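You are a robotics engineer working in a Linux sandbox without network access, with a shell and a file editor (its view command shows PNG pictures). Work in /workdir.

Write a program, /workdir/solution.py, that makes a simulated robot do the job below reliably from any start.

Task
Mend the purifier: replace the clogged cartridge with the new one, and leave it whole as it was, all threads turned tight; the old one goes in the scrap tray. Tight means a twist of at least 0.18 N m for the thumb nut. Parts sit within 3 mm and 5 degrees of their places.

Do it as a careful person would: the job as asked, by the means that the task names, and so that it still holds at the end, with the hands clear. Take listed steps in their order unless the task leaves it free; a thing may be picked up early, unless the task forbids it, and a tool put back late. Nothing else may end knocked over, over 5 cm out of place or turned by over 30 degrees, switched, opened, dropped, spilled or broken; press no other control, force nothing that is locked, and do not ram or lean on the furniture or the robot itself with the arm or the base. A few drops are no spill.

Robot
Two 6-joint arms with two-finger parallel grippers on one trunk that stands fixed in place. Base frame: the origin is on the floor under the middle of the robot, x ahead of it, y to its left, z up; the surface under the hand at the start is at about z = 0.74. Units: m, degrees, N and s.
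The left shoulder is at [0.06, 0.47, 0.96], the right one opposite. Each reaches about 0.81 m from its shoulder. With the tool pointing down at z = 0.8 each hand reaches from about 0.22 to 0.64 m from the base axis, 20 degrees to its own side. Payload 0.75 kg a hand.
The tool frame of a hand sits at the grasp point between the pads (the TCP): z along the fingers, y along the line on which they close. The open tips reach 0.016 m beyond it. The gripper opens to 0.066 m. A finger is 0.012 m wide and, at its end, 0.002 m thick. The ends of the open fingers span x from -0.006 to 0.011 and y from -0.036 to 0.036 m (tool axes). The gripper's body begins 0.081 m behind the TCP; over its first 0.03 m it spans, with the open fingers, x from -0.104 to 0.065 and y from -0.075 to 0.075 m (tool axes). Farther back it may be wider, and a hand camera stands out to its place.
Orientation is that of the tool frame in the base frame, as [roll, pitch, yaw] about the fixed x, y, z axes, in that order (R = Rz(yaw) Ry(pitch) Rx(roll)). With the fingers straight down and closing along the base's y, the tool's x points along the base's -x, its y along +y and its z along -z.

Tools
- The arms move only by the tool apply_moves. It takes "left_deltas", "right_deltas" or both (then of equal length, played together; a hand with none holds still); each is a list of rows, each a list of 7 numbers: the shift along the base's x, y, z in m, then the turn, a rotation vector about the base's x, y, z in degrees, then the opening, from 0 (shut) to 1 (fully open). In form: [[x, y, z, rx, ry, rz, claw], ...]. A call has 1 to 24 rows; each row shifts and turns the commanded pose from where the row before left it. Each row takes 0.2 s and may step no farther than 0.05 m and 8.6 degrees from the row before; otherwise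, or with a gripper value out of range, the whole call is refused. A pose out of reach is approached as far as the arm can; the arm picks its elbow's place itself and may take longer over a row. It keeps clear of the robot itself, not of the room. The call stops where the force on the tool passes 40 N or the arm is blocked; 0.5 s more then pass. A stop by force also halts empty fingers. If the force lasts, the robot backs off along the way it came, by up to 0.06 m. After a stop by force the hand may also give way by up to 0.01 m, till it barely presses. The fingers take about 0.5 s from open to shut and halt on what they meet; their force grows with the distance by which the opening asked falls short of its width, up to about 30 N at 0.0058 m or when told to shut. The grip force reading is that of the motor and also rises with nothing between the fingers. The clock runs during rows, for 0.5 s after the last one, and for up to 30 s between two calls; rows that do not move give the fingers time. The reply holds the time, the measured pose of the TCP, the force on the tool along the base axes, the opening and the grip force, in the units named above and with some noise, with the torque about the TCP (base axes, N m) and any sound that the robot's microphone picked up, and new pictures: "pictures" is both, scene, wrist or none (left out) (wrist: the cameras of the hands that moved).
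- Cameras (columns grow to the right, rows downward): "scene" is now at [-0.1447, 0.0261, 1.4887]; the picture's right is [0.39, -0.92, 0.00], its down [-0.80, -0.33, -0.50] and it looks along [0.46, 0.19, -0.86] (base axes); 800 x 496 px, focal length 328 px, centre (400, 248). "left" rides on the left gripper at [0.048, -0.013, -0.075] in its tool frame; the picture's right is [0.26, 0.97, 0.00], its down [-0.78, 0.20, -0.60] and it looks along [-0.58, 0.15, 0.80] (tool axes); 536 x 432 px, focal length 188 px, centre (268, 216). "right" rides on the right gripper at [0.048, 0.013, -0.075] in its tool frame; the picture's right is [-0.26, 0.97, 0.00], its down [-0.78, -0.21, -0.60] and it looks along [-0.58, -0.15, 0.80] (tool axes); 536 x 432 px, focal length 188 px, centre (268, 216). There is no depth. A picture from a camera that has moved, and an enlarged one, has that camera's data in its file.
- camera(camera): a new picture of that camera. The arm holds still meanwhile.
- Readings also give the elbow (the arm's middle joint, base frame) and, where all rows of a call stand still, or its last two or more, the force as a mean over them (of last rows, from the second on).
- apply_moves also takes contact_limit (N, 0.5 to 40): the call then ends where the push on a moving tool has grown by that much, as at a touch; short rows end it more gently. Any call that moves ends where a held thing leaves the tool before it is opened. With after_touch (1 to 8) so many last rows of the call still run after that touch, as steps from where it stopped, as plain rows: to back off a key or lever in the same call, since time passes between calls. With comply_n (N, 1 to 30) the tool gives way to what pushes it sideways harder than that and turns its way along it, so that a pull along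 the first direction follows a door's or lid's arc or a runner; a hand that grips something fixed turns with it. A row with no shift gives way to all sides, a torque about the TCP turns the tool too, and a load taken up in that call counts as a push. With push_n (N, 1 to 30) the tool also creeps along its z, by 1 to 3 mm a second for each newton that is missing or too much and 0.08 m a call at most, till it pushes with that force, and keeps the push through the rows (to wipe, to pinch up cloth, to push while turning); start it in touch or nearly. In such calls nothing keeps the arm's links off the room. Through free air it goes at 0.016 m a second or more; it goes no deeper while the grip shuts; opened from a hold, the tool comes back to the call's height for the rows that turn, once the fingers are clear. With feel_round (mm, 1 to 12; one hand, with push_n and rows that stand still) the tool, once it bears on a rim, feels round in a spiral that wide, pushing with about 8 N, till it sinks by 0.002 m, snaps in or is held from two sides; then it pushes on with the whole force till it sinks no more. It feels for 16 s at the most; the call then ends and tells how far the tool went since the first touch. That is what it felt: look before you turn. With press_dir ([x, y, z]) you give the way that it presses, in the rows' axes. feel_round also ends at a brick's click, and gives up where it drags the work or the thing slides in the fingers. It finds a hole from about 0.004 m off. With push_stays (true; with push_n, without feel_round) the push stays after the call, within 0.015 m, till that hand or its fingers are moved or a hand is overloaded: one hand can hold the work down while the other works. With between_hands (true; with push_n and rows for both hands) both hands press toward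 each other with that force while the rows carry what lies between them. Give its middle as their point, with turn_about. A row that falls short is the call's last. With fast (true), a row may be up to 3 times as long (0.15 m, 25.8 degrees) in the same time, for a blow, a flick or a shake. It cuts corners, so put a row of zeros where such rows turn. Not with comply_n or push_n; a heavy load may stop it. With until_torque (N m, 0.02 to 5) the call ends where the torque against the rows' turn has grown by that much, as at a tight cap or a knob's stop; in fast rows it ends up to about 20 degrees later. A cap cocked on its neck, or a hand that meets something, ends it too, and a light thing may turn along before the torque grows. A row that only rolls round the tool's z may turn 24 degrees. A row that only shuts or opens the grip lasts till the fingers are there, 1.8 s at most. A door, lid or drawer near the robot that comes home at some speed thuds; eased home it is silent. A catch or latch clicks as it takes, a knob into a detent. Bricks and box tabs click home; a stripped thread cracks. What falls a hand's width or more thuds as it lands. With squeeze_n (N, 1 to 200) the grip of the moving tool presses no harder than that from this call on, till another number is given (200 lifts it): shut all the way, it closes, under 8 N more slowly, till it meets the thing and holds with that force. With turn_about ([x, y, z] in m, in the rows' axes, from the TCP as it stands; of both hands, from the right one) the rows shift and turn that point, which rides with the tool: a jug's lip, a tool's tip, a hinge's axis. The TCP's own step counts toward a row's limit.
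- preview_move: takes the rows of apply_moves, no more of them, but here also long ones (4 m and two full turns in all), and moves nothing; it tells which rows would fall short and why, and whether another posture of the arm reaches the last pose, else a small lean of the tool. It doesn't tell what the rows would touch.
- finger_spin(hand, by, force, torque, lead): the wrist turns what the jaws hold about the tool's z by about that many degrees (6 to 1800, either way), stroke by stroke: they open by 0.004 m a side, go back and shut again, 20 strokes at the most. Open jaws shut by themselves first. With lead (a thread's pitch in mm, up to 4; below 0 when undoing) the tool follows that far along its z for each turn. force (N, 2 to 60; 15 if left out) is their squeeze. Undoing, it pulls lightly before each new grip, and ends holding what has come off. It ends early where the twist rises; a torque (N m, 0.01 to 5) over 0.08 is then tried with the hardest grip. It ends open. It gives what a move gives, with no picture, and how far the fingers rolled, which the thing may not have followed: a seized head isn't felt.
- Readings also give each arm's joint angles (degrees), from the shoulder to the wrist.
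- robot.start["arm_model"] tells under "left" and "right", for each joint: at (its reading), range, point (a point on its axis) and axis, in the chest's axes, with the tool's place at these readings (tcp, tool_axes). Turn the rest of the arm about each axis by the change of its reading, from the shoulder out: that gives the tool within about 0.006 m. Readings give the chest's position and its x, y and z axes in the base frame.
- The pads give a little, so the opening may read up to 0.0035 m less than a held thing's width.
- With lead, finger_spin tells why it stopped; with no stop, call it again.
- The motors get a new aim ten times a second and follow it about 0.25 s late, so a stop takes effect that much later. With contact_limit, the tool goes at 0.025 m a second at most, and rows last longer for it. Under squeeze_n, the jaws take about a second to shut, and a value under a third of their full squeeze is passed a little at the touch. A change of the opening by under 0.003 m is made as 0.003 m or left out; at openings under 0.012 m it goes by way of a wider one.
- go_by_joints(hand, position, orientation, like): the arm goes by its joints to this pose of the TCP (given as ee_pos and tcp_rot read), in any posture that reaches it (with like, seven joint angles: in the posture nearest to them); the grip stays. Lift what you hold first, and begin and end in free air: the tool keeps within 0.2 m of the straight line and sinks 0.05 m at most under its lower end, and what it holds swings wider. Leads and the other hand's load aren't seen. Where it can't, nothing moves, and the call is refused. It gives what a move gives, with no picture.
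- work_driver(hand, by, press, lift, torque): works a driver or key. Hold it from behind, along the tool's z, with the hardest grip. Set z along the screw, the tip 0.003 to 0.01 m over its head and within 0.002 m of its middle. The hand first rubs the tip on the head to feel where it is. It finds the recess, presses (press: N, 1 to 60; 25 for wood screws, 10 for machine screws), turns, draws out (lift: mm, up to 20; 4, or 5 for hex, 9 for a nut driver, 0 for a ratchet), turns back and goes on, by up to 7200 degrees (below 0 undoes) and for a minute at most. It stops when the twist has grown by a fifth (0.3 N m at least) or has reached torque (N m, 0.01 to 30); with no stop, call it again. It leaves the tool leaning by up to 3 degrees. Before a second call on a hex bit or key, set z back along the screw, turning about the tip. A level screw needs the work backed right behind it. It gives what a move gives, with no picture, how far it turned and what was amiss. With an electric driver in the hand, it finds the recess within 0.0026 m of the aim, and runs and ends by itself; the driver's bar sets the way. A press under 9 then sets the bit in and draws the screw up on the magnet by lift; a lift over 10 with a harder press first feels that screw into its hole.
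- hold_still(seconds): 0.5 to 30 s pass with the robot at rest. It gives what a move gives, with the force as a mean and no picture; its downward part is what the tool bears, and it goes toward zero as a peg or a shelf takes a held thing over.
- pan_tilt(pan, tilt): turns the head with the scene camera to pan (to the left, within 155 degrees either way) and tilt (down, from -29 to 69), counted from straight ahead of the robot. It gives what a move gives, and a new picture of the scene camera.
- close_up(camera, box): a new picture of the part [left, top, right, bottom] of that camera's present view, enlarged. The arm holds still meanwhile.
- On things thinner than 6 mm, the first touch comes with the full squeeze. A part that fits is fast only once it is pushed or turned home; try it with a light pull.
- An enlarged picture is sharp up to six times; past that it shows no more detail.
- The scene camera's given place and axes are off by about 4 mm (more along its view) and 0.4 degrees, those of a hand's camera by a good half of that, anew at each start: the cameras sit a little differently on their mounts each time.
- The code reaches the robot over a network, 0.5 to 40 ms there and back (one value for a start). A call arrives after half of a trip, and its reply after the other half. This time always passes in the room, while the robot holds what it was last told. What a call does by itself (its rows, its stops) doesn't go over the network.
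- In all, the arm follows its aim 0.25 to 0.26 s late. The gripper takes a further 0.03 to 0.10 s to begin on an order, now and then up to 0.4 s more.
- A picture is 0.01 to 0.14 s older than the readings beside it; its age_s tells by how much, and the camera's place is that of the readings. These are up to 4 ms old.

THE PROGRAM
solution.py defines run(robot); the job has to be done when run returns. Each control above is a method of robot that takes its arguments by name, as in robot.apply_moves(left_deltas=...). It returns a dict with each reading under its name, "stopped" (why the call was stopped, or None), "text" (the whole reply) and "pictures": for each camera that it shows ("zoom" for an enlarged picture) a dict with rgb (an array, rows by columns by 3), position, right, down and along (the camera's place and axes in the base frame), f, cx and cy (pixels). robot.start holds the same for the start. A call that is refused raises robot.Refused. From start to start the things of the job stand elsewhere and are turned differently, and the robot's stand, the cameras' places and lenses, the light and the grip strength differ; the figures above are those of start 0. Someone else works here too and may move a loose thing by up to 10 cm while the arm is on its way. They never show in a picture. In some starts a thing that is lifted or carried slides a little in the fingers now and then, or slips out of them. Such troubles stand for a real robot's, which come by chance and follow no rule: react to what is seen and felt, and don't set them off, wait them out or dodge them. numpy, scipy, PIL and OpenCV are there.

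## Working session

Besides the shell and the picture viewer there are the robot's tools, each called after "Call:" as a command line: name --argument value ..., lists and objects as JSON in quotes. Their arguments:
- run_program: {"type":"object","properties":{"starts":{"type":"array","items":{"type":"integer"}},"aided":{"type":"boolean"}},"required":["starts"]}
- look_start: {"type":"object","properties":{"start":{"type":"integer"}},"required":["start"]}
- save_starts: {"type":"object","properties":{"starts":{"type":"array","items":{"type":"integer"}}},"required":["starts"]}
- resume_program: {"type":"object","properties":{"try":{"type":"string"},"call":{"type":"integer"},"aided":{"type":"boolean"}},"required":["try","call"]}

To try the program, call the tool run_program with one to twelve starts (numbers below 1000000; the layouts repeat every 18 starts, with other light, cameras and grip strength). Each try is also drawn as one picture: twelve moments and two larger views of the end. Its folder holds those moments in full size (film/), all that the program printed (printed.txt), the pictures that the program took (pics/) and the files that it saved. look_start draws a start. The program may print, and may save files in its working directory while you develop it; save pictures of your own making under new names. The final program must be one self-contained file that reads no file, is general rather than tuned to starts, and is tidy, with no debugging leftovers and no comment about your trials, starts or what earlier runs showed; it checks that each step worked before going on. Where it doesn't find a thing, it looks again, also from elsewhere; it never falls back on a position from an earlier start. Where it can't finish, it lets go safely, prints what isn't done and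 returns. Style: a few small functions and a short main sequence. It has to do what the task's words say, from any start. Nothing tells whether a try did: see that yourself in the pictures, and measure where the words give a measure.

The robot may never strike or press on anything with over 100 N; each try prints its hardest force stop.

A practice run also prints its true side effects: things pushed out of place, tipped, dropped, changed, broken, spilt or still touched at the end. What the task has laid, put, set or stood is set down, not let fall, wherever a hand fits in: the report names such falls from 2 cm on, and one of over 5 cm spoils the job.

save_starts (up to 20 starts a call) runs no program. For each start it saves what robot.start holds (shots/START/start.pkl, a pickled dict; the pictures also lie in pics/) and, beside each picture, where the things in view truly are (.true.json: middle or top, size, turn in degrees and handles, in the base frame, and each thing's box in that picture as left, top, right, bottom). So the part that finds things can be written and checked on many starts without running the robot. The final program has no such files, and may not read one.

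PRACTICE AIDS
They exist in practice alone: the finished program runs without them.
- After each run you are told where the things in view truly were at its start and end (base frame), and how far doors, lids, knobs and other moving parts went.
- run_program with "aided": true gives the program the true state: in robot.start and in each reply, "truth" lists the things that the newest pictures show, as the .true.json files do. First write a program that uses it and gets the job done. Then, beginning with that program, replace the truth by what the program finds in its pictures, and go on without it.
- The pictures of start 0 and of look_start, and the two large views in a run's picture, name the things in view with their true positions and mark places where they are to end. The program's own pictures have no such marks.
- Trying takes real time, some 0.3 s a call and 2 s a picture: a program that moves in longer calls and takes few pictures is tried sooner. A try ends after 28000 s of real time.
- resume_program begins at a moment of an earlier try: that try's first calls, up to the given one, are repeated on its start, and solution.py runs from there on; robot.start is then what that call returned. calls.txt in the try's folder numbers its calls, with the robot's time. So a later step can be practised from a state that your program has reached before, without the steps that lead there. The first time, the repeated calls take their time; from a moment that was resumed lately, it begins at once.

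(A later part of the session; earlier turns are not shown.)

Call:
run_program --starts '[134,121,124,109,119,137,120,125]' --aided true

```text
start 134: the program ran to its end; ended at 357 s after 349 calls; force stops 0; side effects: none; picture: runs/018_start134/film.png
truly, at the start (base frame, m): purifier base middle [0.424, 0.094, 0.811], turned -24.0 degrees; carbon block middle [0.417, 0.097, 0.849], turned -24.0 degrees; clear housing middle [0.417, 0.097, 0.812], turned -24.0 degrees; housing lid middle [0.417, 0.097, 0.864], turned -24.0 degrees; new cartridge middle [0.403, 0.359, 0.759], turned 173.0 degrees; thumb nut middle [0.417, 0.097, 0.879], turned -24.0 degrees; clogged cartridge middle [0.417, 0.097, 0.8], turned -24.0 degrees; filter scrap top [0.339, -0.302, 0.744], turned -83.0 degrees; parts board middle [0.373, 0.253, 0.752], turned -90.0 degrees; leaflet middle [0.545, -0.222, 0.873], turned -88.0 degrees; scrap tray middle [0.339, -0.302, 0.755], turned -83.0 degrees
truly, at the end (base frame, m): purifier base middle [0.409, 0.089, 0.811], turned -38.0 degrees; centring ring middle [0.404, 0.094, 0.766], turned -38.0 degrees; centring ring middle [0.404, 0.094, 0.834], turned -38.0 degrees; carbon block middle [0.404, 0.094, 0.849], turned -38.0 degrees; clear housing middle [0.404, 0.094, 0.812], turned -38.0 degrees; housing lid middle [0.404, 0.094, 0.864], turned -37.0 degrees; new cartridge middle [0.403, 0.359, 0.759], turned 173.0 degrees; thumb nut middle [0.403, 0.093, 0.883], turned -143.0 degrees; clogged cartridge middle [0.404, 0.094, 0.8], turned -38.0 degrees; filter scrap top [0.339, -0.302, 0.744], turned -83.0 degrees; parts board middle [0.373, 0.253, 0.752], turned -90.0 degrees; scrap tray middle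 [0.339, -0.302, 0.755], turned -83.0 degrees; leaflet middle [0.545, -0.222, 0.873], turned -88.0 degrees; blue towel middle [0.789, 0.182, 0.77], its own corners [[0.863, 0.287, 0.754], [0.781, 0.2, 0.741], [0.786, 0.036, 0.741], [0.717, 0.216, 0.741]], 15% lying open

start 121: the program ran to its end; ended at 359 s after 337 calls; force stops 0; side effects: none; picture: runs/018_start121/film.png
truly, at the start (base frame, m): purifier base middle [0.316, 0.005, 0.811], turned -58.0 degrees; centring ring middle [0.312, 0.011, 0.766], turned -58.0 degrees; centring ring middle [0.312, 0.011, 0.834], turned -58.0 degrees; carbon block middle [0.312, 0.011, 0.849], turned -58.0 degrees; clear housing middle [0.312, 0.011, 0.812], turned -58.0 degrees; housing lid middle [0.312, 0.011, 0.864], turned -58.0 degrees; new cartridge middle [0.393, 0.24, 0.78], turned 104.0 degrees; thumb nut middle [0.312, 0.011, 0.879], turned -58.0 degrees; clogged cartridge middle [0.312, 0.011, 0.8], turned -58.0 degrees; filter scrap top [0.408, -0.315, 0.744], turned -84.0 degrees; leaflet middle [0.587, -0.181, 0.873], turned -91.0 degrees; scrap tray middle [0.408, -0.315, 0.755], turned -84.0 degrees; parts board middle [0.421, 0.227, 0.752], turned -97.0 degrees
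truly, at the end (base frame, m): purifier base middle [0.316, 0.004, 0.811], turned -58.0 degrees; centring ring middle [0.312, 0.01, 0.766], turned -58.0 degrees; clear housing middle [0.312, 0.01, 0.812], turned -71.0 degrees; housing lid middle [0.312, 0.01, 0.864], turned 50.0 degrees; new cartridge middle [0.393, 0.24, 0.78], turned 104.0 degrees; thumb nut middle [0.312, 0.01, 0.883], turned 170.0 degrees; clogged cartridge middle [0.312, 0.01, 0.8], turned -58.0 degrees; filter scrap top [0.408, -0.315, 0.744], turned -84.0 degrees; parts board middle [0.421, 0.227, 0.752], turned -97.0 degrees; leaflet middle [0.587, -0.181, 0.873], turned -91.0 degrees; scrap tray middle [0.408, -0.315, 0.755], turned -84.0 degrees

start 124: the program ran to its end; ended at 387 s after 351 calls; force stops 0; side effects: none; picture: runs/018_start124/film.png
truly, at the start (base frame, m): purifier base middle [0.355, 0.131, 0.811], turned -43.0 degrees; centring ring middle [0.349, 0.136, 0.766], turned -43.0 degrees; centring ring middle [0.349, 0.136, 0.834], turned -43.0 degrees; carbon block middle [0.349, 0.136, 0.849], turned -43.0 degrees; clear housing middle [0.349, 0.136, 0.812], turned -43.0 degrees; housing lid middle [0.349, 0.136, 0.864], turned -43.0 degrees; new cartridge middle [0.393, 0.423, 0.76], turned 4.0 degrees; thumb nut middle [0.349, 0.136, 0.879], turned -43.0 degrees; clogged cartridge middle [0.349, 0.136, 0.8], turned -43.0 degrees; filter scrap top [0.347, -0.172, 0.744], turned -62.0 degrees; scrap tray middle [0.347, -0.172, 0.755], turned -62.0 degrees; parts board middle [0.417, 0.319, 0.752], turned -90.0 degrees; leaflet middle [0.623, -0.151, 0.873], turned -89.0 degrees
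truly, at the end (base frame, m): purifier base middle [0.352, 0.131, 0.811], turned -45.0 degrees; centring ring middle [0.347, 0.136, 0.766], turned -45.0 degrees; centring ring middle [0.347, 0.136, 0.834], turned -45.0 degrees; carbon block middle [0.347, 0.136, 0.849], turned -45.0 degrees; clear housing middle [0.346, 0.136, 0.812], turned -45.0 degrees; housing lid middle [0.347, 0.137, 0.864], turned -45.0 degrees; new cartridge middle [0.393, 0.423, 0.76], turned 4.0 degrees; thumb nut middle [0.347, 0.136, 0.883], turned -180.0 degrees; clogged cartridge middle [0.347, 0.136, 0.8], turned -45.0 degrees; filter scrap top [0.347, -0.172, 0.744], turned -62.0 degrees; parts board middle [0.417, 0.319, 0.752], turned -90.0 degrees; scrap tray middle [0.347, -0.172, 0.755], turned -62.0 degrees; leaflet middle [0.623, -0.151, 0.873], turned -89.0 degrees

start 109: the program ran to its end; ended at 343 s after 337 calls; force stops 0; side effects: none; picture: runs/018_start109/film.png
truly, at the start (base frame, m): purifier base middle [0.352, 0.033, 0.811], turned -126.0 degrees; centring ring middle [0.356, 0.039, 0.766], turned -126.0 degrees; centring ring middle [0.356, 0.039, 0.834], turned -126.0 degrees; carbon block middle [0.356, 0.039, 0.849], turned -126.0 degrees; clear housing middle [0.356, 0.039, 0.812], turned -126.0 degrees; housing lid middle [0.356, 0.039, 0.864], turned -126.0 degrees; new cartridge middle [0.416, 0.297, 0.759], turned 4.0 degrees; thumb nut middle [0.356, 0.039, 0.879], turned -126.0 degrees; clogged cartridge middle [0.356, 0.039, 0.8], turned -126.0 degrees; filter scrap top [0.379, -0.326, 0.744], turned -71.0 degrees; scrap tray middle [0.379, -0.326, 0.755], turned -71.0 degrees; leaflet middle [0.623, -0.235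, 0.873], turned -94.0 degrees; parts board middle [0.407, 0.195, 0.752], turned -91.0 degrees
truly, at the end (base frame, m): purifier base middle [0.352, 0.033, 0.811], turned -126.0 degrees; centring ring middle [0.356, 0.039, 0.766], turned -126.0 degrees; centring ring middle [0.356, 0.039, 0.834], turned -126.0 degrees; carbon block middle [0.356, 0.039, 0.849], turned -126.0 degrees; clear housing middle [0.357, 0.039, 0.812], turned -135.0 degrees; housing lid middle [0.356, 0.039, 0.864], turned -179.0 degrees; new cartridge middle [0.416, 0.297, 0.759], turned 4.0 degrees; thumb nut middle [0.356, 0.039, 0.883], turned 82.0 degrees; clogged cartridge middle [0.356, 0.039, 0.8], turned -126.0 degrees; filter scrap top [0.379, -0.326, 0.744], turned -71.0 degrees; parts board middle [0.407, 0.195, 0.752], turned -91.0 degrees; scrap tray middle [0.379, -0.326, 0.755], turned -71.0 degrees; leaflet middle [0.623, -0.235, 0.873], turned -94.0 degrees

start 119: the program ran to its end; ended at 74 s after 64 calls; force stops 0; side effects: none; picture: runs/018_start119/film.png
truly, at the start (base frame, m): purifier base middle [0.354, 0.022, 0.811], turned -75.0 degrees; carbon block middle [0.352, 0.029, 0.849], turned -75.0 degrees; clear housing middle [0.352, 0.029, 0.812], turned -75.0 degrees; housing lid middle [0.352, 0.029, 0.864], turned -75.0 degrees; new cartridge middle [0.4, 0.278, 0.78], turned -64.0 degrees; thumb nut middle [0.352, 0.029, 0.879], turned -75.0 degrees; clogged cartridge middle [0.352, 0.029, 0.8], turned -75.0 degrees; filter scrap top [0.341, -0.286, 0.744], turned -102.0 degrees; leaflet middle [0.552, -0.209, 0.873], turned -91.0 degrees; parts board middle [0.372, 0.25, 0.752], turned -98.0 degrees; scrap tray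 middle [0.341, -0.286, 0.755], turned -102.0 degrees
truly, at the end (base frame, m): purifier base middle [0.35, 0.007, 0.811], turned -59.0 degrees; centring ring middle [0.346, 0.013, 0.766], turned -59.0 degrees; centring ring middle [0.346, 0.013, 0.834], turned -59.0 degrees; carbon block middle [0.346, 0.013, 0.849], turned -59.0 degrees; clear housing middle [0.346, 0.013, 0.812], turned -65.0 degrees; housing lid middle [0.345, 0.013, 0.864], turned -138.0 degrees; new cartridge middle [0.4, 0.278, 0.78], turned -64.0 degrees; thumb nut middle [0.346, 0.013, 0.881], turned 68.0 degrees; clogged cartridge middle [0.346, 0.013, 0.8], turned -59.0 degrees; filter scrap top [0.341, -0.286, 0.744], turned -102.0 degrees; parts board middle [0.372, 0.25, 0.752], turned -98.0 degrees; scrap tray middle [0.341, -0.286, 0.755], turned -102.0 degrees; leaflet middle [0.552, -0.209, 0.873], turned -91.0 degrees
ERR se Trouble("the purifier is not where it was")
<run_path>.Trouble: the purifier is not where it was

start 137: the program ran to its end; ended at 359 s after 357 calls; force stops 0; side effects: none; picture: runs/018_start137/film.png
truly, at the start (base frame, m): purifier base middle [0.354, 0.022, 0.811], turned -75.0 degrees; centring ring middle [0.352, 0.029, 0.766], turned -75.0 degrees; centring ring middle [0.352, 0.029, 0.834], turned -75.0 degrees; carbon block middle [0.352, 0.029, 0.849], turned -75.0 degrees; clear housing middle [0.352, 0.029, 0.812], turned -75.0 degrees; housing lid middle [0.352, 0.029, 0.864], turned -75.0 degrees; new cartridge middle [0.4, 0.278, 0.78], turned -64.0 degrees; thumb nut middle [0.352, 0.029, 0.879], turned -75.0 degrees; clogged cartridge middle [0.352, 0.029, 0.8], turned -75.0 degrees; filter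 scrap top [0.341, -0.286, 0.744], turned -102.0 degrees; parts board middle [0.372, 0.25, 0.752], turned -98.0 degrees; leaflet middle [0.552, -0.209, 0.873], turned -91.0 degrees; scrap tray middle [0.341, -0.286, 0.755], turned -102.0 degrees
truly, at the end (base frame, m): purifier base middle [0.35, 0.01, 0.811], turned -62.0 degrees; centring ring middle [0.347, 0.017, 0.766], turned -63.0 degrees; centring ring middle [0.346, 0.017, 0.834], turned -63.0 degrees; carbon block middle [0.346, 0.017, 0.849], turned -63.0 degrees; clear housing middle [0.347, 0.018, 0.812], turned -63.0 degrees; housing lid middle [0.347, 0.017, 0.864], turned -77.0 degrees; new cartridge middle [0.4, 0.278, 0.78], turned -64.0 degrees; thumb nut middle [0.346, 0.017, 0.883], turned 149.0 degrees; clogged cartridge middle [0.347, 0.017, 0.8], turned -63.0 degrees; filter scrap top [0.341, -0.286, 0.744], turned -102.0 degrees; parts board middle [0.372, 0.25, 0.752], turned -98.0 degrees; leaflet middle [0.552, -0.209, 0.873], turned -91.0 degrees; scrap tray middle [0.341, -0.286, 0.755], turned -102.0 degrees

start 120: the program ran to its end; ended at 364 s after 354 calls; force stops 0; side effects: filter lid is still touched; picture: runs/018_start120/film.png
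truly, at the start (base frame, m): purifier base middle [0.363, 0.015, 0.811], turned -75.0 degrees; centring ring middle [0.361, 0.022, 0.766], turned -75.0 degrees; centring ring middle [0.361, 0.022, 0.834], turned -75.0 degrees; carbon block middle [0.361, 0.022, 0.849], turned -75.0 degrees; clear housing middle [0.361, 0.022, 0.812], turned -75.0 degrees; housing lid middle [0.361, 0.022, 0.864], turned -75.0 degrees; new cartridge middle [0.394, 0.259, 0.78], turned -158.0 degrees; thumb nut middle [0.361, 0.022, 0.879], turned -75.0 degrees; clogged cartridge middle [0.361, 0.022, 0.8], turned -75.0 degrees; filter scrap top [0.344, -0.233, 0.744], turned -124.0 degrees; scrap tray middle [0.344, -0.233, 0.755], turned -124.0 degrees; leaflet middle [0.619, -0.181, 0.873], turned -81.0 degrees; parts board middle [0.411, 0.3, 0.752], turned -95.0 degrees
truly, at the end (base frame, m): purifier base middle [0.359, 0.013, 0.811], turned -73.0 degrees; centring ring middle [0.357, 0.02, 0.766], turned -73.0 degrees; centring ring middle [0.357, 0.02, 0.834], turned -73.0 degrees; carbon block middle [0.357, 0.02, 0.849], turned -73.0 degrees; clear housing middle [0.357, 0.02, 0.812], turned -77.0 degrees; housing lid middle [0.357, 0.02, 0.864], turned -93.0 degrees; new cartridge middle [0.394, 0.259, 0.78], turned -158.0 degrees; thumb nut middle [0.357, 0.02, 0.883], turned 145.0 degrees; clogged cartridge middle [0.357, 0.02, 0.8], turned -73.0 degrees; filter scrap top [0.344, -0.233, 0.744], turned -124.0 degrees; scrap tray middle [0.344, -0.233, 0.755], turned -124.0 degrees; parts board middle [0.411, 0.3, 0.752], turned -95.0 degrees; leaflet middle [0.619, -0.181, 0.873], turned -81.0 degrees

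start 125: the program ran to its end; ended at 342 s after 336 calls; force stops 0; side effects: none; picture: runs/018_start125/film.png
truly, at the start (base frame, m): purifier base middle [0.361, 0.06, 0.811], turned -76.0 degrees; centring ring middle [0.359, 0.067, 0.766], turned -76.0 degrees; centring ring middle [0.359, 0.067, 0.834], turned -76.0 degrees; carbon block middle [0.359, 0.067, 0.849], turned -76.0 degrees; clear housing middle [0.359, 0.067, 0.812], turned -76.0 degrees; housing lid middle [0.359, 0.067, 0.864], turned -76.0 degrees; new cartridge middle [0.401, 0.265, 0.78], turned 110.0 degrees; thumb nut middle [0.359, 0.067, 0.879], turned -76.0 degrees; clogged cartridge middle [0.359, 0.067, 0.8], turned -76.0 degrees; filter scrap top [0.397, -0.268, 0.744], turned -112.0 degrees; parts board middle [0.408, 0.3, 0.752], turned -90.0 degrees; scrap tray middle [0.397, -0.268, 0.755], turned -112.0 degrees; leaflet middle [0.608, -0.133, 0.873], turned -90.0 degrees
truly, at the end (base frame, m): purifier base middle [0.361, 0.06, 0.811], turned -77.0 degrees; centring ring middle [0.359, 0.067, 0.766], turned -77.0 degrees; centring ring middle [0.359, 0.067, 0.834], turned -77.0 degrees; carbon block middle [0.359, 0.066, 0.849], turned -77.0 degrees; clear housing middle [0.359, 0.066, 0.812], turned -77.0 degrees; housing lid middle [0.359, 0.067, 0.864], turned -77.0 degrees; new cartridge middle [0.401, 0.265, 0.78], turned 110.0 degrees; thumb nut middle [0.36, 0.067, 0.883], turned 147.0 degrees; clogged cartridge middle [0.359, 0.067, 0.8], turned -77.0 degrees; filter scrap top [0.397, -0.268, 0.744], turned -112.0 degrees; parts board middle [0.408, 0.3, 0.752], turned -90.0 degrees; leaflet middle [0.608, -0.133, 0.873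], turned -90.0 degrees; scrap tray middle [0.397, -0.268, 0.755], turned -112.0 degrees
```

```bash
cd /workdir && for d in runs/018_*; do echo $d; grep STROKE $d/out.txt | cut -c8-160; done; grep -v '^      fit' runs/018_start119/out.txt | tail -45 | cut -c1-220
```

```text
runs/018_start109
["first", 1, [0.0, 0.0, 0.0, 2.0, -45.0], 0.0268, 0.0268, [6.1, 10.2], 881.0, [-0.1, 0.8, -1.1]]
["first", 1, [0.0, 0.0, 0.0, 1.0, 315.0], 0.0262, 0.0262, [10.8, 9.0], 882.0, [-0.4, 0.2, -2.2]]
["first", 1, [0.0, 0.0, 0.0, 1.0, -47.0], 0.0268, 0.0268, [11.2, 8.4], 883.0, [-0.1, 0.8, -0.8]]
["press2", -1, [0.0, 0.0, 0.0, -1.0, 41.0], 0.0267, 0.0267, [6.8, 6.8], 882.0, [-0.2, -1.7, -2.5]]
["press2", 1, [0.0, 0.0, 0.0, 1.0, -45.0], 0.0267, 0.0266, [5.3, 3.4], 883.0, [-0.1, 1.0, 0.3]]
["press2", -1, [0.0, 0.0, 0.0, -1.0, 43.0], 0.0266, 0.0266, [0.6, 6.5], 882.0, [-0.1, -1.2, -1.3]]
["press2", 1, [0.0, 0.0, 0.0, 1.0, -47.0], 0.0264, 0.0262, [4.8, 10.6], 883.0, [0.0, 0.9, -0.9]]
["press4", -1, [0.0, 0.0, 0.0, -1.0, 43.0], 0.0261, 0.0261, [8.8, 7.6], 882.0, [-0.3, -1.8, -4.4]]
["press4", 1, [0.0, 0.0, 0.0, 1.0, -44.0], 0.0261, 0.0261, [10.1, 13.0], 883.0, [-0.1, 0.8, -3.9]]
["press4", -1, [0.0, 0.0, 0.0, -1.0, 44.0], 0.0262, 0.0261, [7.9, 6.5], 882.0, [-0.2, -1.8, -3.3]]
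["press4", 1, [0.0, 0.0, 0.0, 1.0, -45.0], 0.0262, 0.0262, [11.5, 10.6], 883.0, [-0.2, 0.3, -2.4]]
["press6", -1, [0.0, 0.0, 0.0, -1.0, 43.0], 0.0262, 0.0261, [10.6, 9.7], 882.0, [-0.1, -1.4, -6.5]]
["press6", 1, [0.0, 0.0, 0.0, 1.0, -45.0], 0.0262, 0.0262, [12.3, 11.9], 883.0, [-0.4, 0.1, -2.5]]
["press6", -1, [0.0, 0.0, 0.0, -1.0, 46.0], 0.0264, 0.0262, [11.7, 4.8], 882.0, [-0.2, -1.9, -4.4]]
["press6", 1, [0.0, 0.0, 0.0, 1.0, -44.0], 0.0262, 0.0262, [9.4, 12.8], 883.0, [-0.2, 0.9, -2.7]]
["press2", -1, [0.0, 0.0, 0.0, -1.0, 44.0], 0.0262, 0.0261, [10.3, 2.7], 882.0, [-0.0, -1.1, -1.3]]
["press2", 1, [0.0, 0.0, 0.0, 1.0, -45.0], 0.0262, 0.0262, [10.9, 10.3], 883.0, [-0.1, 0.7, -0.4]]
["press2", -1, [0.0, 0.0, 0.0, -1.0, 44.0], 0.0262, 0.0261, [6.7, 3.9], 882.0, [-0.1, -1.1, -2.6]]
["press2", 1, [0.0, 0.0, 0.0, 1.0, -44.0], 0.0262, 0.0262, [10.5, 6.5], 883.0, [-0.0, 1.1, -1.5]]
["press4", -1, [0.0, 0.0, 0.0, -1.0, 44.0], 0.0262, 0.0262, [10.5, 5.9], 882.0, [-0.3, -1.6, -1.8]]
["press4", 1, [0.0, 0.0, 0.0, 1.0, -44.0], 0.0262, 0.0262, [10.7, 10.8], 883.0, [-0.1, 0.8, -2.1]]
["press4", -1, [0.0, 0.0, 0.0, -1.0, 44.0], 0.0262, 0.0262, [10.7, 8.2], 882.0, [-0.1, -1.3, -3.0]]
["press4", 1, [0.0, 0.0, 0.0, 1.0, -45.0], 0.0262, 0.0262, [3.9, 10.7], 883.0, [-0.1, 0.6, -1.5]]
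["press6", -1, [0.0, 0.0, 0.0, -1.0, 44.0], 0.0262, 0.0262, [13.4, 7.7], 882.0, [-0.3, -1.6, -3.6]]
["press6", 1, [0.0, 0.0, 0.0, 1.0, -45.0], 0.0262, 0.0262, [8.3, 10.5], 883.0, [-0.2, 0.7, -4.4]]
["press6", -1, [0.0, 0.0, 0.0, -1.0, 43.0], 0.0264, 0.0262, [9.5, 9.3], 882.0, [-0.4, -1.7, -4.8]]
["press6", 1, [0.0, 0.0, 0.0, 1.0, -44.0], 0.0262, 0.0262, [9.4, 12.9], 883.0, [-0.1, 0.8, -4.2]]
runs/018_start119
["first", 1, [0.0, 0.0, 0.0, 2.0, -44.0], 0.0262, 0.0262, [10.6, 5.8], 881.0, [-0.1, 0.2, -1.5]]
["first", 1, [-4.0, -15.0, 17.0, 0.0, 189.0], 0.0256, 0.0, [10.2, -1.6], 881.0, [-0.2, 1.6, 2.0]]
p_nut(bench, -sign * STROKE)
runs/018_start120
["first", 1, [0.0, 0.0, 0.0, 1.0, -47.0], 0.0262, 0.0262, [8.8, 8.6], 881.0, [-0.3, 0.1, -1.7]]
["first", 1, [0.0, 0.0, 0.0, 1.0, -44.0], 0.0269, 0.0265, [6.9, 3.2], 882.0, [-0.2, 0.5, -1.2]]
["first", 1, [0.0, 0.0, 0.0, 1.0, 315.0], 0.0262, 0.0262, [6.0, 6.8], 883.0, [-0.1, 0.9, 0.7]]
["press2", -1, [0.0, 0.0, 0.0, -1.0, -316.0], 0.0262, 0.0262, [1.2, 4.8], 882.0, [0.0, -1.3, -3.3]]
["press2", 1, [0.0, 0.0, 0.0, 1.0, 315.0], 0.0262, 0.0262, [7.1, 4.8], 883.0, [0.0, 0.8, -1.0]]
["press2", -1, [0.0, 0.0, 0.0, -1.0, -317.0], 0.0262, 0.0262, [9.5, 6.6], 882.0, [0.0, -1.0, -1.4]]
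["press2", 1, [0.0, 0.0, 0.0, 1.0, 315.0], 0.0262, 0.0262, [11.3, 8.6], 883.0, [-0.2, 0.4, -0.3]]
["press4", -1, [0.0, 0.0, 0.0, -1.0, -315.0], 0.0262, 0.0262, [11.4, 10.1], 882.0, [-0.3, -1.8, -1.8]]
["press4", 1, [0.0, 0.0, 0.0, 1.0, 315.0], 0.0262, 0.0262, [8.0, 2.9], 883.0, [-0.1, 0.2, -1.2]]
["press4", -1, [0.0, 0.0, 0.0, -1.0, -315.0], 0.0262, 0.0262, [9.2, 8.2], 882.0, [-0.1, -1.8, -3.5]]
["press4", 1, [0.0, 0.0, 0.0, 1.0, 315.0], 0.0262, 0.0262, [11.4, 8.6], 883.0, [-0.2, 0.7, -1.3]]
["press6", -1, [0.0, 0.0, 0.0, -1.0, -315.0], 0.0262, 0.0262, [14.3, 9.9], 882.0, [-0.3, -1.7, -5.4]]
["press6", 1, [-1.0, -2.0, 2.0, 1.0, 316.0], 0.0262, 0.0262, [13.1, 7.7], 883.0, [-0.1, 0.1, -2.6]]
["press6", -1, [0.0, 0.0, 0.0, -1.0, -316.0], 0.0262, 0.0262, [13.8, 13.0], 882.0, [-0.2, -1.5, -7.8]]
["press6", 1, [0.0, 0.0, 0.0, 1.0, 315.0], 0.0262, 0.0262, [9.9, 7.8], 883.0, [-0.2, 0.3, -4.9]]
["press2", -1, [0.0, 0.0, 0.0, -1.0, -315.0], 0.0262, 0.0262, [6.1, 3.5], 882.0, [-0.2, -1.2, -1.7]]
["press2", 1, [0.0, 0.0, 0.0, 1.0, 315.0], 0.0262, 0.0262, [8.9, 4.0], 883.0, [-0.2, 1.1, -0.3]]
["press2", -1, [0.0, 0.0, 0.0, -1.0, -315.0], 0.0262, 0.0262, [2.7, 7.3], 882.0, [-0.1, -1.5, -3.5]]
["press2", 1, [0.0, 0.0, 0.0, 1.0, 315.0], 0.0262, 0.0262, [7.8, 1.1], 883.0, [-0.2, 1.0, 0.5]]
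["press4", -1, [0.0, 0.0, 0.0, -1.0, -316.0], 0.0262, 0.0262, [10.8, 2.4], 882.0, [-0.1, -1.5, -1.6]]
["press4", 1, [0.0, 0.0, 0.0, 1.0, 314.0], 0.0262, 0.0262, [12.1, 6.0], 883.0, [-0.2, 0.5, -3.1]]
["press4", -1, [0.0, 0.0, 0.0, -1.0, -315.0], 0.0262, 0.0262, [8.1, 3.6], 882.0, [-0.1, -1.5, -3.4]]
["press4", 1, [0.0, 0.0, 0.0, 1.0, 315.0], 0.0262, 0.0262, [9.7, 8.6], 883.0, [-0.2, 0.7, -3.2]]
["press6", -1, [0.0, 0.0, 0.0, -1.0, -315.0], 0.0262, 0.0262, [11.5, 6.9], 882.0, [-0.1, -1.4, -2.1]]
["press6", 1, [0.0, 0.0, 0.0, 1.0, 316.0], 0.0262, 0.0262, [13.2, 5.6], 883.0, [-0.2, 0.5, -2.7]]
["press6", -1, [0.0, 0.0, 0.0, -1.0, -316.0], 0.0262, 0.0262, [12.9, 6.5], 882.0, [-0.2, -1.3, -4.6]]
["press6", 1, [0.0, 0.0, 0.0, 1.0, 315.0], 0.0262, 0.0262, [13.8, 13.6], 883.0, [-0.2, 0.3, -5.7]]
runs/018_start121
["first", 1, [0.0, 0.0, 0.0, 2.0, -43.0], 0.0262, 0.0262, [13.2, 8.2], 881.0, [0.0, 0.1, 0.2]]
["first", 1, [0.0, 0.0, 0.0, 1.0, -50.0], 0.0265, 0.0262, [11.3, 12.1], 882.0, [0.1, 0.6, 0.8]]
["first", 1, [0.0, 0.0, 0.0, 1.0, 314.0], 0.0262, 0.026, [9.8, 5.1], 883.0, [0.0, 0.2, 0.3]]
["press2", -1, [0.0, 0.0, 0.0, -1.0, -312.0], 0.0267, 0.0262, [9.2, -0.1], 882.0, [0.1, -1.6, -1.7]]
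["press2", 1, [0.0, 0.0, 0.0, 1.0, 316.0], 0.0265, 0.0262, [7.1, 7.4], 883.0, [0.1, 0.7, 0.8]]
["press2", -1, [0.0, 0.0, 0.0, -1.0, -313.0], 0.0265, 0.0262, [8.2, 3.3], 882.0, [0.1, -1.4, -1.5]]
["press2", 1, [0.0, 0.0, 0.0, 1.0, 316.0], 0.0262, 0.0262, [9.8, 5.7], 883.0, [-0.1, 0.9, 1.0]]
["press4", -1, [0.0, 0.0, 0.0, -1.0, -313.0], 0.0265, 0.0262, [6.6, 6.3], 882.0, [0.0, -1.4, -1.3]]
["press4", 1, [0.0, 0.0, 0.0, 1.0, 316.0], 0.0262, 0.0262, [12.0, 6.9], 883.0, [-0.0, 0.4, 0.4]]
["press4", -1, [0.0, 0.0, 0.0, -1.0, -315.0], 0.0262, 0.0262, [7.5, 6.9], 882.0, [0.1, -1.5, -1.4]]
["press4", 1, [0.0, 0.0, 0.0, 1.0, 316.0], 0.026, 0.026, [11.8, 5.9], 883.0, [0.0, 0.0, 0.1]]
["press6", -1, [0.0, 0.0, 0.0, -1.0, -315.0], 0.0262, 0.0262, [13.3, 5.8], 882.0, [0.0, -1.5, -1.4]]
["press6", 1, [0.0, 0.0, 0.0, 1.0, 316.0], 0.026, 0.026, [13.6, 8.5], 883.0, [0.0, 0.4, 0.5]]
["press6", -1, [0.0, 0.0, 0.0, -1.0, -315.0], 0.026, 0.026, [11.3, 4.8], 882.0, [0.0, -1.3, -1.4]]
["press6", 1, [0.0, 0.0, 0.0, 1.0, 316.0], 0.026, 0.026, [12.5, 11.1], 883.0, [0.0, 0.6, 0.6]]
["press2", -1, [0.0, 0.0, 0.0, -1.0, -316.0], 0.0262, 0.026, [9.3, 4.1], 882.0, [0.0, -1.0, -1.0]]
["press2", 1, [0.0, 0.0, 0.0, 1.0, 316.0], 0.0262, 0.0262, [7.7, 6.0], 883.0, [-0.0, 0.5, 0.4]]
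["press2", -1, [0.0, 0.0, 0.0, -1.0, -315.0], 0.0262, 0.0262, [6.0, 3.0], 882.0, [-0.0, -1.4, -1.4]]
["press2", 1, [0.0, 0.0, 0.0, 1.0, 315.0], 0.0262, 0.0262, [5.8, 6.5], 883.0, [0.0, 0.8, 0.9]]
["press4", -1, [0.0, 0.0, 0.0, -1.0, -314.0], 0.0262, 0.0262, [12.4, 10.0], 882.0, [0.0, -1.7, -1.5]]
["press4", 1, [0.0, 0.0, 0.0, 1.0, 316.0], 0.0262, 0.0262, [15.1, 10.7], 883.0, [0.0, 0.7, 0.4]]
["press4", -1, [0.0, 0.0, 0.0, -1.0, -315.0], 0.0262, 0.0262, [11.6, 5.4], 882.0, [0.0, -1.5, -1.3]]
["press4", 1, [0.0, 0.0, 0.0, 1.0, 316.0], 0.0262, 0.0262, [9.0, 9.6], 883.0, [0.0, 0.8, 0.8]]
["press6", -1, [0.0, 0.0, 0.0, -1.0, -315.0], 0.0262, 0.0262, [13.1, 8.9], 882.0, [0.1, -2.1, -2.0]]
["press6", 1, [0.0, 0.0, 0.0, 1.0, 316.0], 0.0262, 0.026, [13.6, 12.2], 883.0, [0.1, 0.2, 0.3]]
["press6", -1, [0.0, 0.0, 0.0, -1.0, -315.0], 0.0262, 0.0262, [12.2, 5.4], 882.0, [0.0, -1.3, -1.2]]
["press6", 1, [0.0, 0.0, 0.0, 1.0, 316.0], 0.026, 0.026, [12.9, 12.1], 883.0, [-0.0, 0.2, 0.3]]
runs/018_start124
["first", 1, [0.0, 0.0, 0.0, 2.0, -46.0], 0.0261, 0.0261, [12.2, 9.9], 881.0, [-0.1, 0.9, 0.9]]
["first", 1, [0.0, 0.0, 0.0, 1.0, -47.0], 0.0271, 0.0271, [13.9, 14.9], 882.0, [-0.1, 0.4, 0.5]]
["first", 1, [0.0, 0.0, 0.0, 1.0, 315.0], 0.0264, 0.0264, [13.3, 15.1], 883.0, [-0.1, 0.2, 0.2]]
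["press2", -1, [0.0, 0.0, 0.0, -1.0, 45.0], 0.0264, 0.0264, [10.0, 5.3], 882.0, [-0.1, -1.2, -1.1]]
["press2", 1, [0.0, 0.0, 0.0, 1.0, -43.0], 0.0264, 0.0264, [10.2, 9.9], 883.0, [-0.1, 0.6, 0.7]]
["press2", -1, [-2.0, 0.0, -1.0, -1.0, 44.0], 0.0264, 0.0264, [10.3, 4.7], 882.0, [-0.1, -1.2, -1.1]]
["press2", 1, [0.0, 0.0, 0.0, 1.0, -46.0], 0.0261, 0.0261, [12.2, 11.9], 883.0, [0.0, -0.1, -0.0]]
["press4", -1, [0.0, 0.0, 0.0, -1.0, 45.0], 0.0264, 0.0264, [12.4, 13.8], 882.0, [-0.1, -1.9, -1.8]]
["press4", 1, [0.0, 0.0, 0.0, 1.0, -45.0], 0.0264, 0.0264, [11.3, 14.1], 883.0, [-0.1, 0.6, 0.7]]
["press4", -1, [0.0, 0.0, 0.0, -1.0, 44.0], 0.0264, 0.0261, [11.9, 9.0], 882.0, [-0.1, -1.4, -1.3]]
["press4", 1, [0.0, 0.0, 0.0, 1.0, -44.0], 0.0264, 0.0264, [11.7, 11.0], 883.0, [-0.0, -0.2, -0.1]]
["press6", -1, [0.0, 0.0, 0.0, -1.0, 44.0], 0.0261, 0.0261, [15.8, 13.0], 882.0, [-0.2, -2.4, -2.1]]
["press6", 1, [0.0, 0.0, 0.0, 1.0, -46.0], 0.0264, 0.0261, [14.6, 15.3], 883.0, [0.0, 0.6, 0.7]]
["press6", -1, [0.0, 0.0, 0.0, -1.0, 44.0], 0.0264, 0.0264, [14.0, 8.9], 882.0, [-0.2, -2.1, -2.0]]
["press6", 1, [0.0, 0.0, 0.0, 1.0, -44.0], 0.0264, 0.0264, [15.6, 15.6], 883.0, [-0.2, 0.5, 0.6]]
["press2", -1, [0.0, 0.0, 0.0, -1.0, 43.0], 0.0264, 0.0264, [7.6, 6.4], 882.0, [0.0, -1.6, -1.5]]
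["press2", 1, [0.0, 0.0, 0.0, 1.0, -44.0], 0.0264, 0.0264, [9.0, 11.6], 883.0, [0.0, 0.8, 0.9]]
["press2", -1, [0.0, 0.0, 0.0, -1.0, 44.0], 0.0264, 0.0264, [5.8, 6.7], 882.0, [-0.1, -1.1, -1.0]]
["press2", 1, [0.0, 0.0, 0.0, 1.0, -44.0], 0.0264, 0.0264, [9.7, 10.0], 883.0, [-0.0, 0.5, 0.6]]
["press4", -1, [0.0, 0.0, 0.0, -1.0, 44.0], 0.0264, 0.0264, [13.2, 6.0], 882.0, [-0.1, -2.2, -2.1]]
["press4", 1, [0.0, 0.0, 0.0, 1.0, -44.0], 0.0264, 0.0264, [10.1, 13.5], 883.0, [0.0, 0.3, 0.4]]
["press4", -1, [-1.0, 0.0, 0.0, -1.0, 44.0], 0.0264, 0.0264, [11.5, 8.0], 882.0, [-0.1, -1.4, -1.3]]
["press4", 1, [0.0, 0.0, 0.0, 1.0, -45.0], 0.0264, 0.0264, [11.9, 11.6], 883.0, [-0.1, 0.6, 0.6]]
["press6", -1, [0.0, 0.0, 0.0, -1.0, 44.0], 0.0261, 0.0261, [11.1, 6.5], 882.0, [-0.1, -1.4, -1.5]]
["press6", 1, [0.0, 0.0, 0.0, 1.0, -45.0], 0.0264, 0.0264, [9.1, 8.1], 883.0, [-0.1, 0.1, 0.0]]
["press6", -1, [0.0, 0.0, 0.0, -1.0, 43.0], 0.0264, 0.0264, [15.6, 9.7], 882.0, [-0.1, -2.1, -2.1]]
["press6", 1, [0.0, 0.0, 0.0, 1.0, -46.0], 0.0264, 0.0264, [13.7, 15.7], 883.0, [-0.2, 0.2, 0.3]]
runs/018_start125
["first", 1, [0.0, 0.0, 0.0, 2.0, -46.0], 0.026, 0.026, [7.9, 7.8], 881.0, [-0.0, 0.7, -2.8]]
["first", 1, [0.0, 0.0, 0.0, 1.0, -46.0], 0.0268, 0.0268, [7.2, 8.0], 882.0, [-0.3, 0.4, -3.3]]
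["first", 1, [0.0, 1.0, 0.0, 1.0, 315.0], 0.0263, 0.0263, [12.1, 8.2], 883.0, [-0.3, 0.6, -3.9]]
["press2", -1, [0.0, 0.0, 0.0, -1.0, -316.0], 0.0263, 0.0263, [8.2, 0.5], 882.0, [-0.4, -1.8, -1.7]]
["press2", 1, [0.0, 0.0, 0.0, 1.0, 316.0], 0.026, 0.026, [8.8, 6.5], 883.0, [-0.0, 0.8, -1.8]]
["press2", -1, [0.0, 0.0, 0.0, -1.0, -314.0], 0.026, 0.026, [8.8, 2.3], 882.0, [-0.1, -1.4, -3.0]]
["press2", 1, [0.0, 0.0, 0.0, 1.0, 316.0], 0.026, 0.026, [8.9, 10.5], 883.0, [0.0, 0.8, -2.9]]
["press4", -1, [0.0, 0.0, 0.0, -1.0, -316.0], 0.0263, 0.0263, [8.1, 6.2], 882.0, [-0.3, -1.7, -2.8]]
["press4", 1, [0.0, 0.0, 0.0, 1.0, 315.0], 0.026, 0.0263, [11.4, 7.1], 883.0, [-0.1, 0.6, -2.1]]
["press4", -1, [0.0, 0.0, 0.0, -1.0, -314.0], 0.026, 0.026, [12.8, 7.3], 882.0, [-0.1, -1.9, -3.7]]
["press4", 1, [0.0, 0.0, 0.0, 1.0, 315.0], 0.026, 0.026, [11.4, 8.1], 883.0, [-0.2, -0.1, -3.1]]
["press6", -1, [0.0, 0.0, 0.0, -1.0, -316.0], 0.026, 0.026, [12.1, 6.8], 882.0, [-0.2, -3.1, -3.0]]
["press6", 1, [0.0, 0.0, 0.0, 1.0, 315.0], 0.0263, 0.0263, [10.6, 14.5], 883.0, [-0.1, 0.8, -4.9]]
["press6", -1, [0.0, 0.0, 0.0, -1.0, -316.0], 0.0263, 0.0263, [15.5, 8.7], 882.0, [-0.2, -3.3, -3.0]]
["press6", 1, [0.0, 0.0, 0.0, 1.0, 315.0], 0.0263, 0.0263, [13.3, 14.9], 883.0, [-0.2, 0.5, -7.2]]
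["press2", -1, [0.0, 0.0, 0.0, -1.0, -315.0], 0.0263, 0.0263, [6.2, 8.2], 882.0, [-0.3, -2.1, -3.7]]
["press2", 1, [0.0, 0.0, 0.0, 1.0, 315.0], 0.0263, 0.0263, [10.4, 9.3], 883.0, [-0.2, 0.4, -1.7]]
["press2", -1, [0.0, 0.0, 0.0, -1.0, -315.0], 0.0263, 0.026, [10.7, 7.7], 882.0, [-0.1, -1.3, -2.1]]
["press2", 1, [0.0, 0.0, 0.0, 1.0, 316.0], 0.026, 0.0263, [10.4, 6.4], 883.0, [-0.1, 0.3, -2.2]]
["press4", -1, [0.0, 0.0, 0.0, -1.0, -316.0], 0.0263, 0.0263, [10.1, 4.0], 882.0, [-0.1, -1.4, -1.8]]
["press4", 1, [0.0, 0.0, 0.0, 1.0, 316.0], 0.026, 0.026, [11.6, 9.7], 883.0, [-0.1, 0.7, -5.9]]
["press4", -1, [0.0, 0.0, 0.0, -1.0, -317.0], 0.0263, 0.0263, [7.0, 4.0], 882.0, [-0.2, -1.3, -2.5]]
["press4", 1, [0.0, 0.0, 0.0, 1.0, 317.0], 0.0263, 0.026, [12.9, 9.4], 883.0, [-0.2, 0.8, -3.8]]
["press6", -1, [0.0, 0.0, 0.0, -1.0, -317.0], 0.0263, 0.026, [10.6, 8.4], 882.0, [-0.3, -1.6, -4.9]]
["press6", 1, [0.0, 0.0, 0.0, 1.0, 315.0], 0.026, 0.0263, [12.8, 13.2], 883.0, [-0.1, 0.5, -5.6]]
["press6", -1, [0.0, 0.0, 0.0, -1.0, -317.0], 0.0263, 0.0263, [12.4, 8.2], 882.0, [-0.2, -1.8, -4.4]]
["press6", 1, [0.0, 0.0, 0.0, 1.0, 316.0], 0.0263, 0.026, [11.9, 13.9], 883.0, [-0.2, 0.4, -5.2]]
runs/018_start134
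["first", 1, [0.0, 0.0, 0.0, 2.0, -43.0], 0.027, 0.027, [8.7, 10.8], 881.0, [0.0, 0.6, -0.2]]
["first", 1, [0.0, 1.0, 0.0, 1.0, -44.0], 0.0262, 0.0262, [5.3, 5.9], 882.0, [-0.1, 0.9, 0.7]]
["first", 1, [0.0, 0.0, -1.0, 1.0, -42.0], 0.027, 0.027, [4.0, 7.9], 883.0, [0.1, 0.4, 0.2]]
["press2", -1, [-7.0, -2.0, -6.0, -1.0, 44.0], 0.027, 0.027, [2.1, 7.2], 882.0, [-0.0, -1.3, -1.2]]
["press2", 1, [0.0, 0.0, 0.0, 1.0, -43.0], 0.0267, 0.0267, [5.3, 8.8], 883.0, [0.0, 1.0, -0.8]]
["press2", -1, [0.0, 0.0, 0.0, -1.0, 47.0], 0.0267, 0.0265, [4.3, 2.1], 882.0, [-0.0, -1.1, -1.1]]
["press2", 1, [0.0, 0.0, 0.0, 1.0, -42.0], 0.0265, 0.0265, [3.2, 11.0], 883.0, [0.0, 0.8, 0.6]]
["press4", -1, [0.0, 0.0, 0.0, -1.0, 45.0], 0.0262, 0.0262, [8.5, 5.9], 882.0, [0.0, -1.4, -2.2]]
["press4", 1, [0.0, 0.0, 0.0, 1.0, -43.0], 0.0262, 0.0262, [10.0, 4.0], 883.0, [0.1, 0.8, -2.6]]
["press4", -1, [0.0, 0.0, 0.0, -1.0, 44.0], 0.0262, 0.0262, [7.4, 8.0], 882.0, [-0.1, -1.6, -1.8]]
["press4", 1, [0.0, 0.0, 0.0, 1.0, -44.0], 0.0262, 0.0262, [11.3, 11.7], 883.0, [-0.1, 0.9, -1.5]]
["press6", -1, [0.0, 0.0, 0.0, -1.0, 46.0], 0.0262, 0.0262, [14.6, 11.1], 882.0, [-0.1, -1.6, -5.4]]
["press6", 1, [0.0, 0.0, 0.0, 1.0, -44.0], 0.0262, 0.0262, [13.6, 13.8], 883.0, [0.0, 0.5, -4.9]]
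["press6", -1, [0.0, 0.0, 0.0, -1.0, 45.0], 0.0262, 0.0262, [13.9, 9.6], 882.0, [-0.1, -1.6, -4.1]]
["press6", 1, [0.0, 0.0, 0.0, 1.0, -45.0], 0.0262, 0.0262, [15.2, 13.4], 883.0, [-0.1, 0.6, -7.4]]
["press2", -1, [0.0, 0.0, 0.0, -1.0, 46.0], 0.0262, 0.0262, [10.9, 7.9], 882.0, [0.1, -1.6, -3.1]]
["press2", 1, [0.0, 0.0, 0.0, 1.0, -45.0], 0.0262, 0.0262, [12.6, 12.3], 883.0, [0.0, 1.0, -3.4]]
["press2", -1, [-4.0, -1.0, -4.0, -1.0, 45.0], 0.0262, 0.0262, [9.8, 9.0], 882.0, [-0.0, -1.4, -2.9]]
["press2", 1, [0.0, 0.0, 0.0, 1.0, -44.0], 0.0262, 0.0262, [8.7, 9.6], 883.0, [0.1, 0.6, -3.8]]
["press4", -1, [-4.0, -1.0, -3.0, -1.0, 45.0], 0.0262, 0.0262, [10.9, 6.4], 882.0, [-0.0, -1.3, -3.3]]
["press4", 1, [0.0, 0.0, 0.0, 1.0, -44.0], 0.0262, 0.0262, [12.8, 10.1], 883.0, [0.0, 0.5, -3.6]]
["press4", -1, [0.0, 0.0, 0.0, -1.0, 45.0], 0.0262, 0.0262, [9.4, 9.3], 882.0, [-0.0, -1.5, -3.4]]
["press4", 1, [0.0, 0.0, 0.0, 1.0, -43.0], 0.0262, 0.0262, [5.7, 4.5], 883.0, [-0.1, 0.5, -0.0]]
["press6", -1, [0.0, 0.0, 0.0, -1.0, 44.0], 0.0262, 0.0262, [13.5, 7.5], 882.0, [-0.1, -1.4, -3.8]]
["press6", 1, [0.0, 0.0, 0.0, 1.0, -44.0], 0.0262, 0.0262, [11.2, 11.1], 883.0, [0.0, 0.8, -5.5]]
["press6", -1, [0.0, 0.0, 0.0, -1.0, 44.0], 0.0262, 0.0262, [13.9, 7.2], 882.0, [0.0, -1.7, -7.2]]
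["press6", 1, [0.0, 0.0, 0.0, 1.0, -44.0], 0.0262, 0.0262, [12.8, 12.4], 883.0, [-0.1, 0.6, -3.0]]
runs/018_start137
["first", 1, [-1.0, -4.0, 5.0, 2.0, -44.0], 0.0262, 0.0262, [11.0, 3.9], 881.0, [-0.1, 0.1, -2.4]]
["first", 1, [-1.0, 0.0, 0.0, 1.0, -38.0], 0.0265, 0.0262, [9.7, 9.4], 882.0, [-0.1, 0.1, -1.1]]
["first", 1, [0.0, -2.0, 2.0, 1.0, 312.0], 0.0267, 0.0262, [6.2, 2.1], 883.0, [-0.2, 0.3, -1.4]]
["press2", -1, [0.0, 0.0, 0.0, -1.0, -317.0], 0.0262, 0.0262, [9.7, 6.4], 882.0, [-0.0, -1.7, -1.8]]
["press2", 1, [-1.0, -1.0, 1.0, 1.0, 313.0], 0.0262, 0.026, [5.8, 7.2], 883.0, [0.0, 0.6, -0.3]]
["press2", -1, [0.0, 0.0, 0.0, -1.0, -316.0], 0.0262, 0.026, [3.5, -0.7], 882.0, [0.0, -1.2, -1.3]]
["press2", 1, [0.0, -1.0, 1.0, 1.0, 315.0], 0.026, 0.026, [7.7, 10.8], 883.0, [-0.1, 0.1, -0.3]]
["press4", -1, [0.0, 0.0, 0.0, -1.0, -314.0], 0.0262, 0.0262, [10.3, 5.6], 882.0, [-0.1, -1.8, -2.1]]
["press4", 1, [0.0, 0.0, 0.0, 1.0, 317.0], 0.0262, 0.0262, [13.0, 7.0], 883.0, [-0.1, 0.1, -3.8]]
["press4", -1, [0.0, 0.0, 0.0, -1.0, -315.0], 0.0262, 0.0262, [9.2, 4.1], 882.0, [-0.1, -2.0, -2.4]]
["press4", 1, [0.0, 0.0, 0.0, 1.0, 315.0], 0.026, 0.026, [11.0, 11.7], 883.0, [-0.1, -0.3, -4.0]]
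["press6", -1, [0.0, 0.0, 0.0, -1.0, -314.0], 0.0262, 0.0262, [12.9, 9.6], 882.0, [-0.1, -1.6, -4.8]]
["press6", 1, [-1.0, -3.0, 3.0, 1.0, 314.0], 0.026, 0.026, [13.0, 6.9], 883.0, [-0.2, -0.5, -6.0]]
["press6", -1, [0.0, -1.0, 0.0, -1.0, -314.0], 0.0262, 0.0262, [11.5, 8.1], 882.0, [-0.2, -1.4, -3.8]]
["press6", 1, [0.0, -1.0, 0.0, 1.0, 317.0], 0.0262, 0.0262, [10.8, 13.3], 883.0, [-0.2, 0.2, -4.5]]
["press2", -1, [0.0, 0.0, 0.0, -1.0, -313.0], 0.0262, 0.0262, [5.0, 0.4], 882.0, [-0.0, -1.1, -1.1]]
["press2", 1, [0.0, 0.0, 0.0, 1.0, 315.0], 0.0262, 0.0262, [3.0, 5.6], 883.0, [-0.1, 0.6, 0.6]]
["press2", -1, [1.0, 0.0, 0.0, -1.0, -317.0], 0.0262, 0.026, [4.5, 2.1], 882.0, [0.0, -1.9, -3.6]]
["press2", 1, [0.0, -1.0, 0.0, 1.0, 314.0], 0.026, 0.026, [10.9, 5.3], 883.0, [-0.0, 0.2, -1.2]]
["press4", -1, [0.0, 0.0, 0.0, -1.0, -315.0], 0.026, 0.026, [12.2, 6.6], 882.0, [-0.2, -1.4, -3.3]]
["press4", 1, [-1.0, -1.0, 2.0, 1.0, 316.0], 0.0262, 0.0262, [9.0, 10.5], 883.0, [-0.1, 0.1, -1.3]]
["press4", -1, [0.0, 0.0, 0.0, -1.0, -316.0], 0.0262, 0.0262, [11.4, 4.4], 882.0, [-0.0, -1.5, -6.8]]
["press4", 1, [0.0, 0.0, 0.0, 1.0, 318.0], 0.0262, 0.0262, [11.1, 8.0], 883.0, [-0.2, 0.3, -3.3]]
["press6", -1, [0.0, 0.0, 0.0, -1.0, -314.0], 0.0262, 0.0262, [9.4, 4.1], 882.0, [-0.2, -1.7, -3.1]]
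["press6", 1, [0.0, 0.0, 0.0, 1.0, 315.0], 0.026, 0.026, [13.3, 10.4], 883.0, [-0.1, 0.3, -4.0]]
["press6", -1, [0.0, 0.0, 0.0, -1.0, -314.0], 0.0262, 0.0262, [12.1, 6.4], 882.0, [-0.2, -1.7, -4.3]]
["press6", 1, [0.0, 0.0, 0.0, 1.0, 316.0], 0.0262, 0.0262, [14.6, 10.9], 883.0, [-0.1, -0.4, -4.9]]
   #53 t=59.5 l p=[345.1, 20.1, 158.1] F=[2.7, -5.3, 0.3] Mz=-0.02 j4=61.2 j7=-160.9 w=0.0433     
   #54 t=60.4 l p=[344.6, 20.7, 157.4] F=[3.0, -3.9, -0.4] Mz=0.05 j4=61.4 j7=-160.8 w=0.0433     
   #55 t=61.3 l p=[343.5, 19.7, 157.6] F=[4.2, -6.6, -0.4] Mz=0.02 j4=61.4 j7=-160.9 w=0.0256 {'squeeze_n': 200}    
< grip_nut ([-0.5, -1.6, 1.0], 0.8, [('purifier base', [0.354, 0.022, 0.811], -76.0, 0), ('thumb nut', [0.352, 0.029, 0.881], -121.0, 0)])
   #56 t=62.2 l p=[343.9, 19.0, 157.4] F=[-0.4, 0.0, 10.2] Mz=-0.01 j4=61.5 j7=-160.9 w=0.0256     
   #57 t=65.7 l p=[315.3, 2.2, 159.2] F=[-2.6, 2.2, -1.6] Mz=0.0 j4=61.6 j7=118.1 w=0.0  stopped in row 13 (left hand): the held thing left the tool; the commanded pose is now the measured one   
   #58 t=66.6 l p=[318.6, 2.8, 159.5] F=[1.1, -1.7, -0.4] Mz=0.02 j4=61.6 j7=117.8 w=0.0433 {'squeeze_n': 200}    
   #59 camera 
STROKE ["first", 1, [-4.0, -15.0, 17.0, 0.0, 189.0], 0.0256, 0.0, [10.2, -1.6], 881.0, [-0.2, 1.6, 2.0]]
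> grip_nut  
> hover_over_nut 
   #60 t=67.3 l p=[318.7, 2.9, 159.4] F=[1.2, -3.3, 2.0] Mz=-0.02 j4=61.6 j7=117.8 w=0.0433 {'squeeze_n': 200}    
   #61 t=68.7 l p=[320.1, 3.8, 179.5] F=[-0.5, 0.3, -2.3] Mz=-0.03 j4=58.7 j7=117.8 w=0.0433     
   #62 t=69.4 l p=[320.3, 3.9, 179.7] F=[0.4, -0.9, 0.1] Mz=0.0 j4=58.7 j7=117.8 w=0.0433 {'position': [0.3336242862287463, 0.001070933031855792, 0.9282844321360266], 'like': [60.4, 38.9, 0.0, 58.7, -1.8, 80.1, 117.8], '
   #63 t=74.3 l p=[341.4, 21.7, 203.7] F=[-4.1, 4.9, -2.5] Mz=0.02 j4=54.5 j7=-2.6 w=0.0433     
   #64 close_up 
Traceback (most recent call last):
  File "solution.py", line 1350, in run
    try: _run(robot)
         ~~~~^^^^^^^
  File "solution.py", line 1381, in _exp
    stroke('first', 1, 3)
    ~~~~~~^^^^^^^^^^^^^^^
  File "solution.py", line 1370, in stroke
    grip_nut(bench, -sign * STROKE)
    ~~~~~~~~^^^^^^^^^^^^^^^^^^^^^^^
  File "solution.py", line 1324, in g
    try: r=f(*a,**k)
           ~^^^^^^^^
  File "solution.py", line 1103, in grip_nut
    hover_over_nut(bench)
    ~~~~~~~~~~~~~~^^^^^^^
  File "solution.py", line 1324, in g
    try: r=f(*a,**k)
           ~^^^^^^^^
  File "solution.py", line 1093, in hover_over_nut
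    see_purifier(bench, 0.025)
    ~~~~~~~~~~~~^^^^^^^^^^^^^^
  File "solution.py", line 847, in see_purifier
    raise Trouble("the purifier is not where it was")
<run_path>.Trouble: the purifier is not where it was

!! ERR se Trouble("the purifier is not where it was")
<run_path>.Trouble: the purifier is not where it was
```

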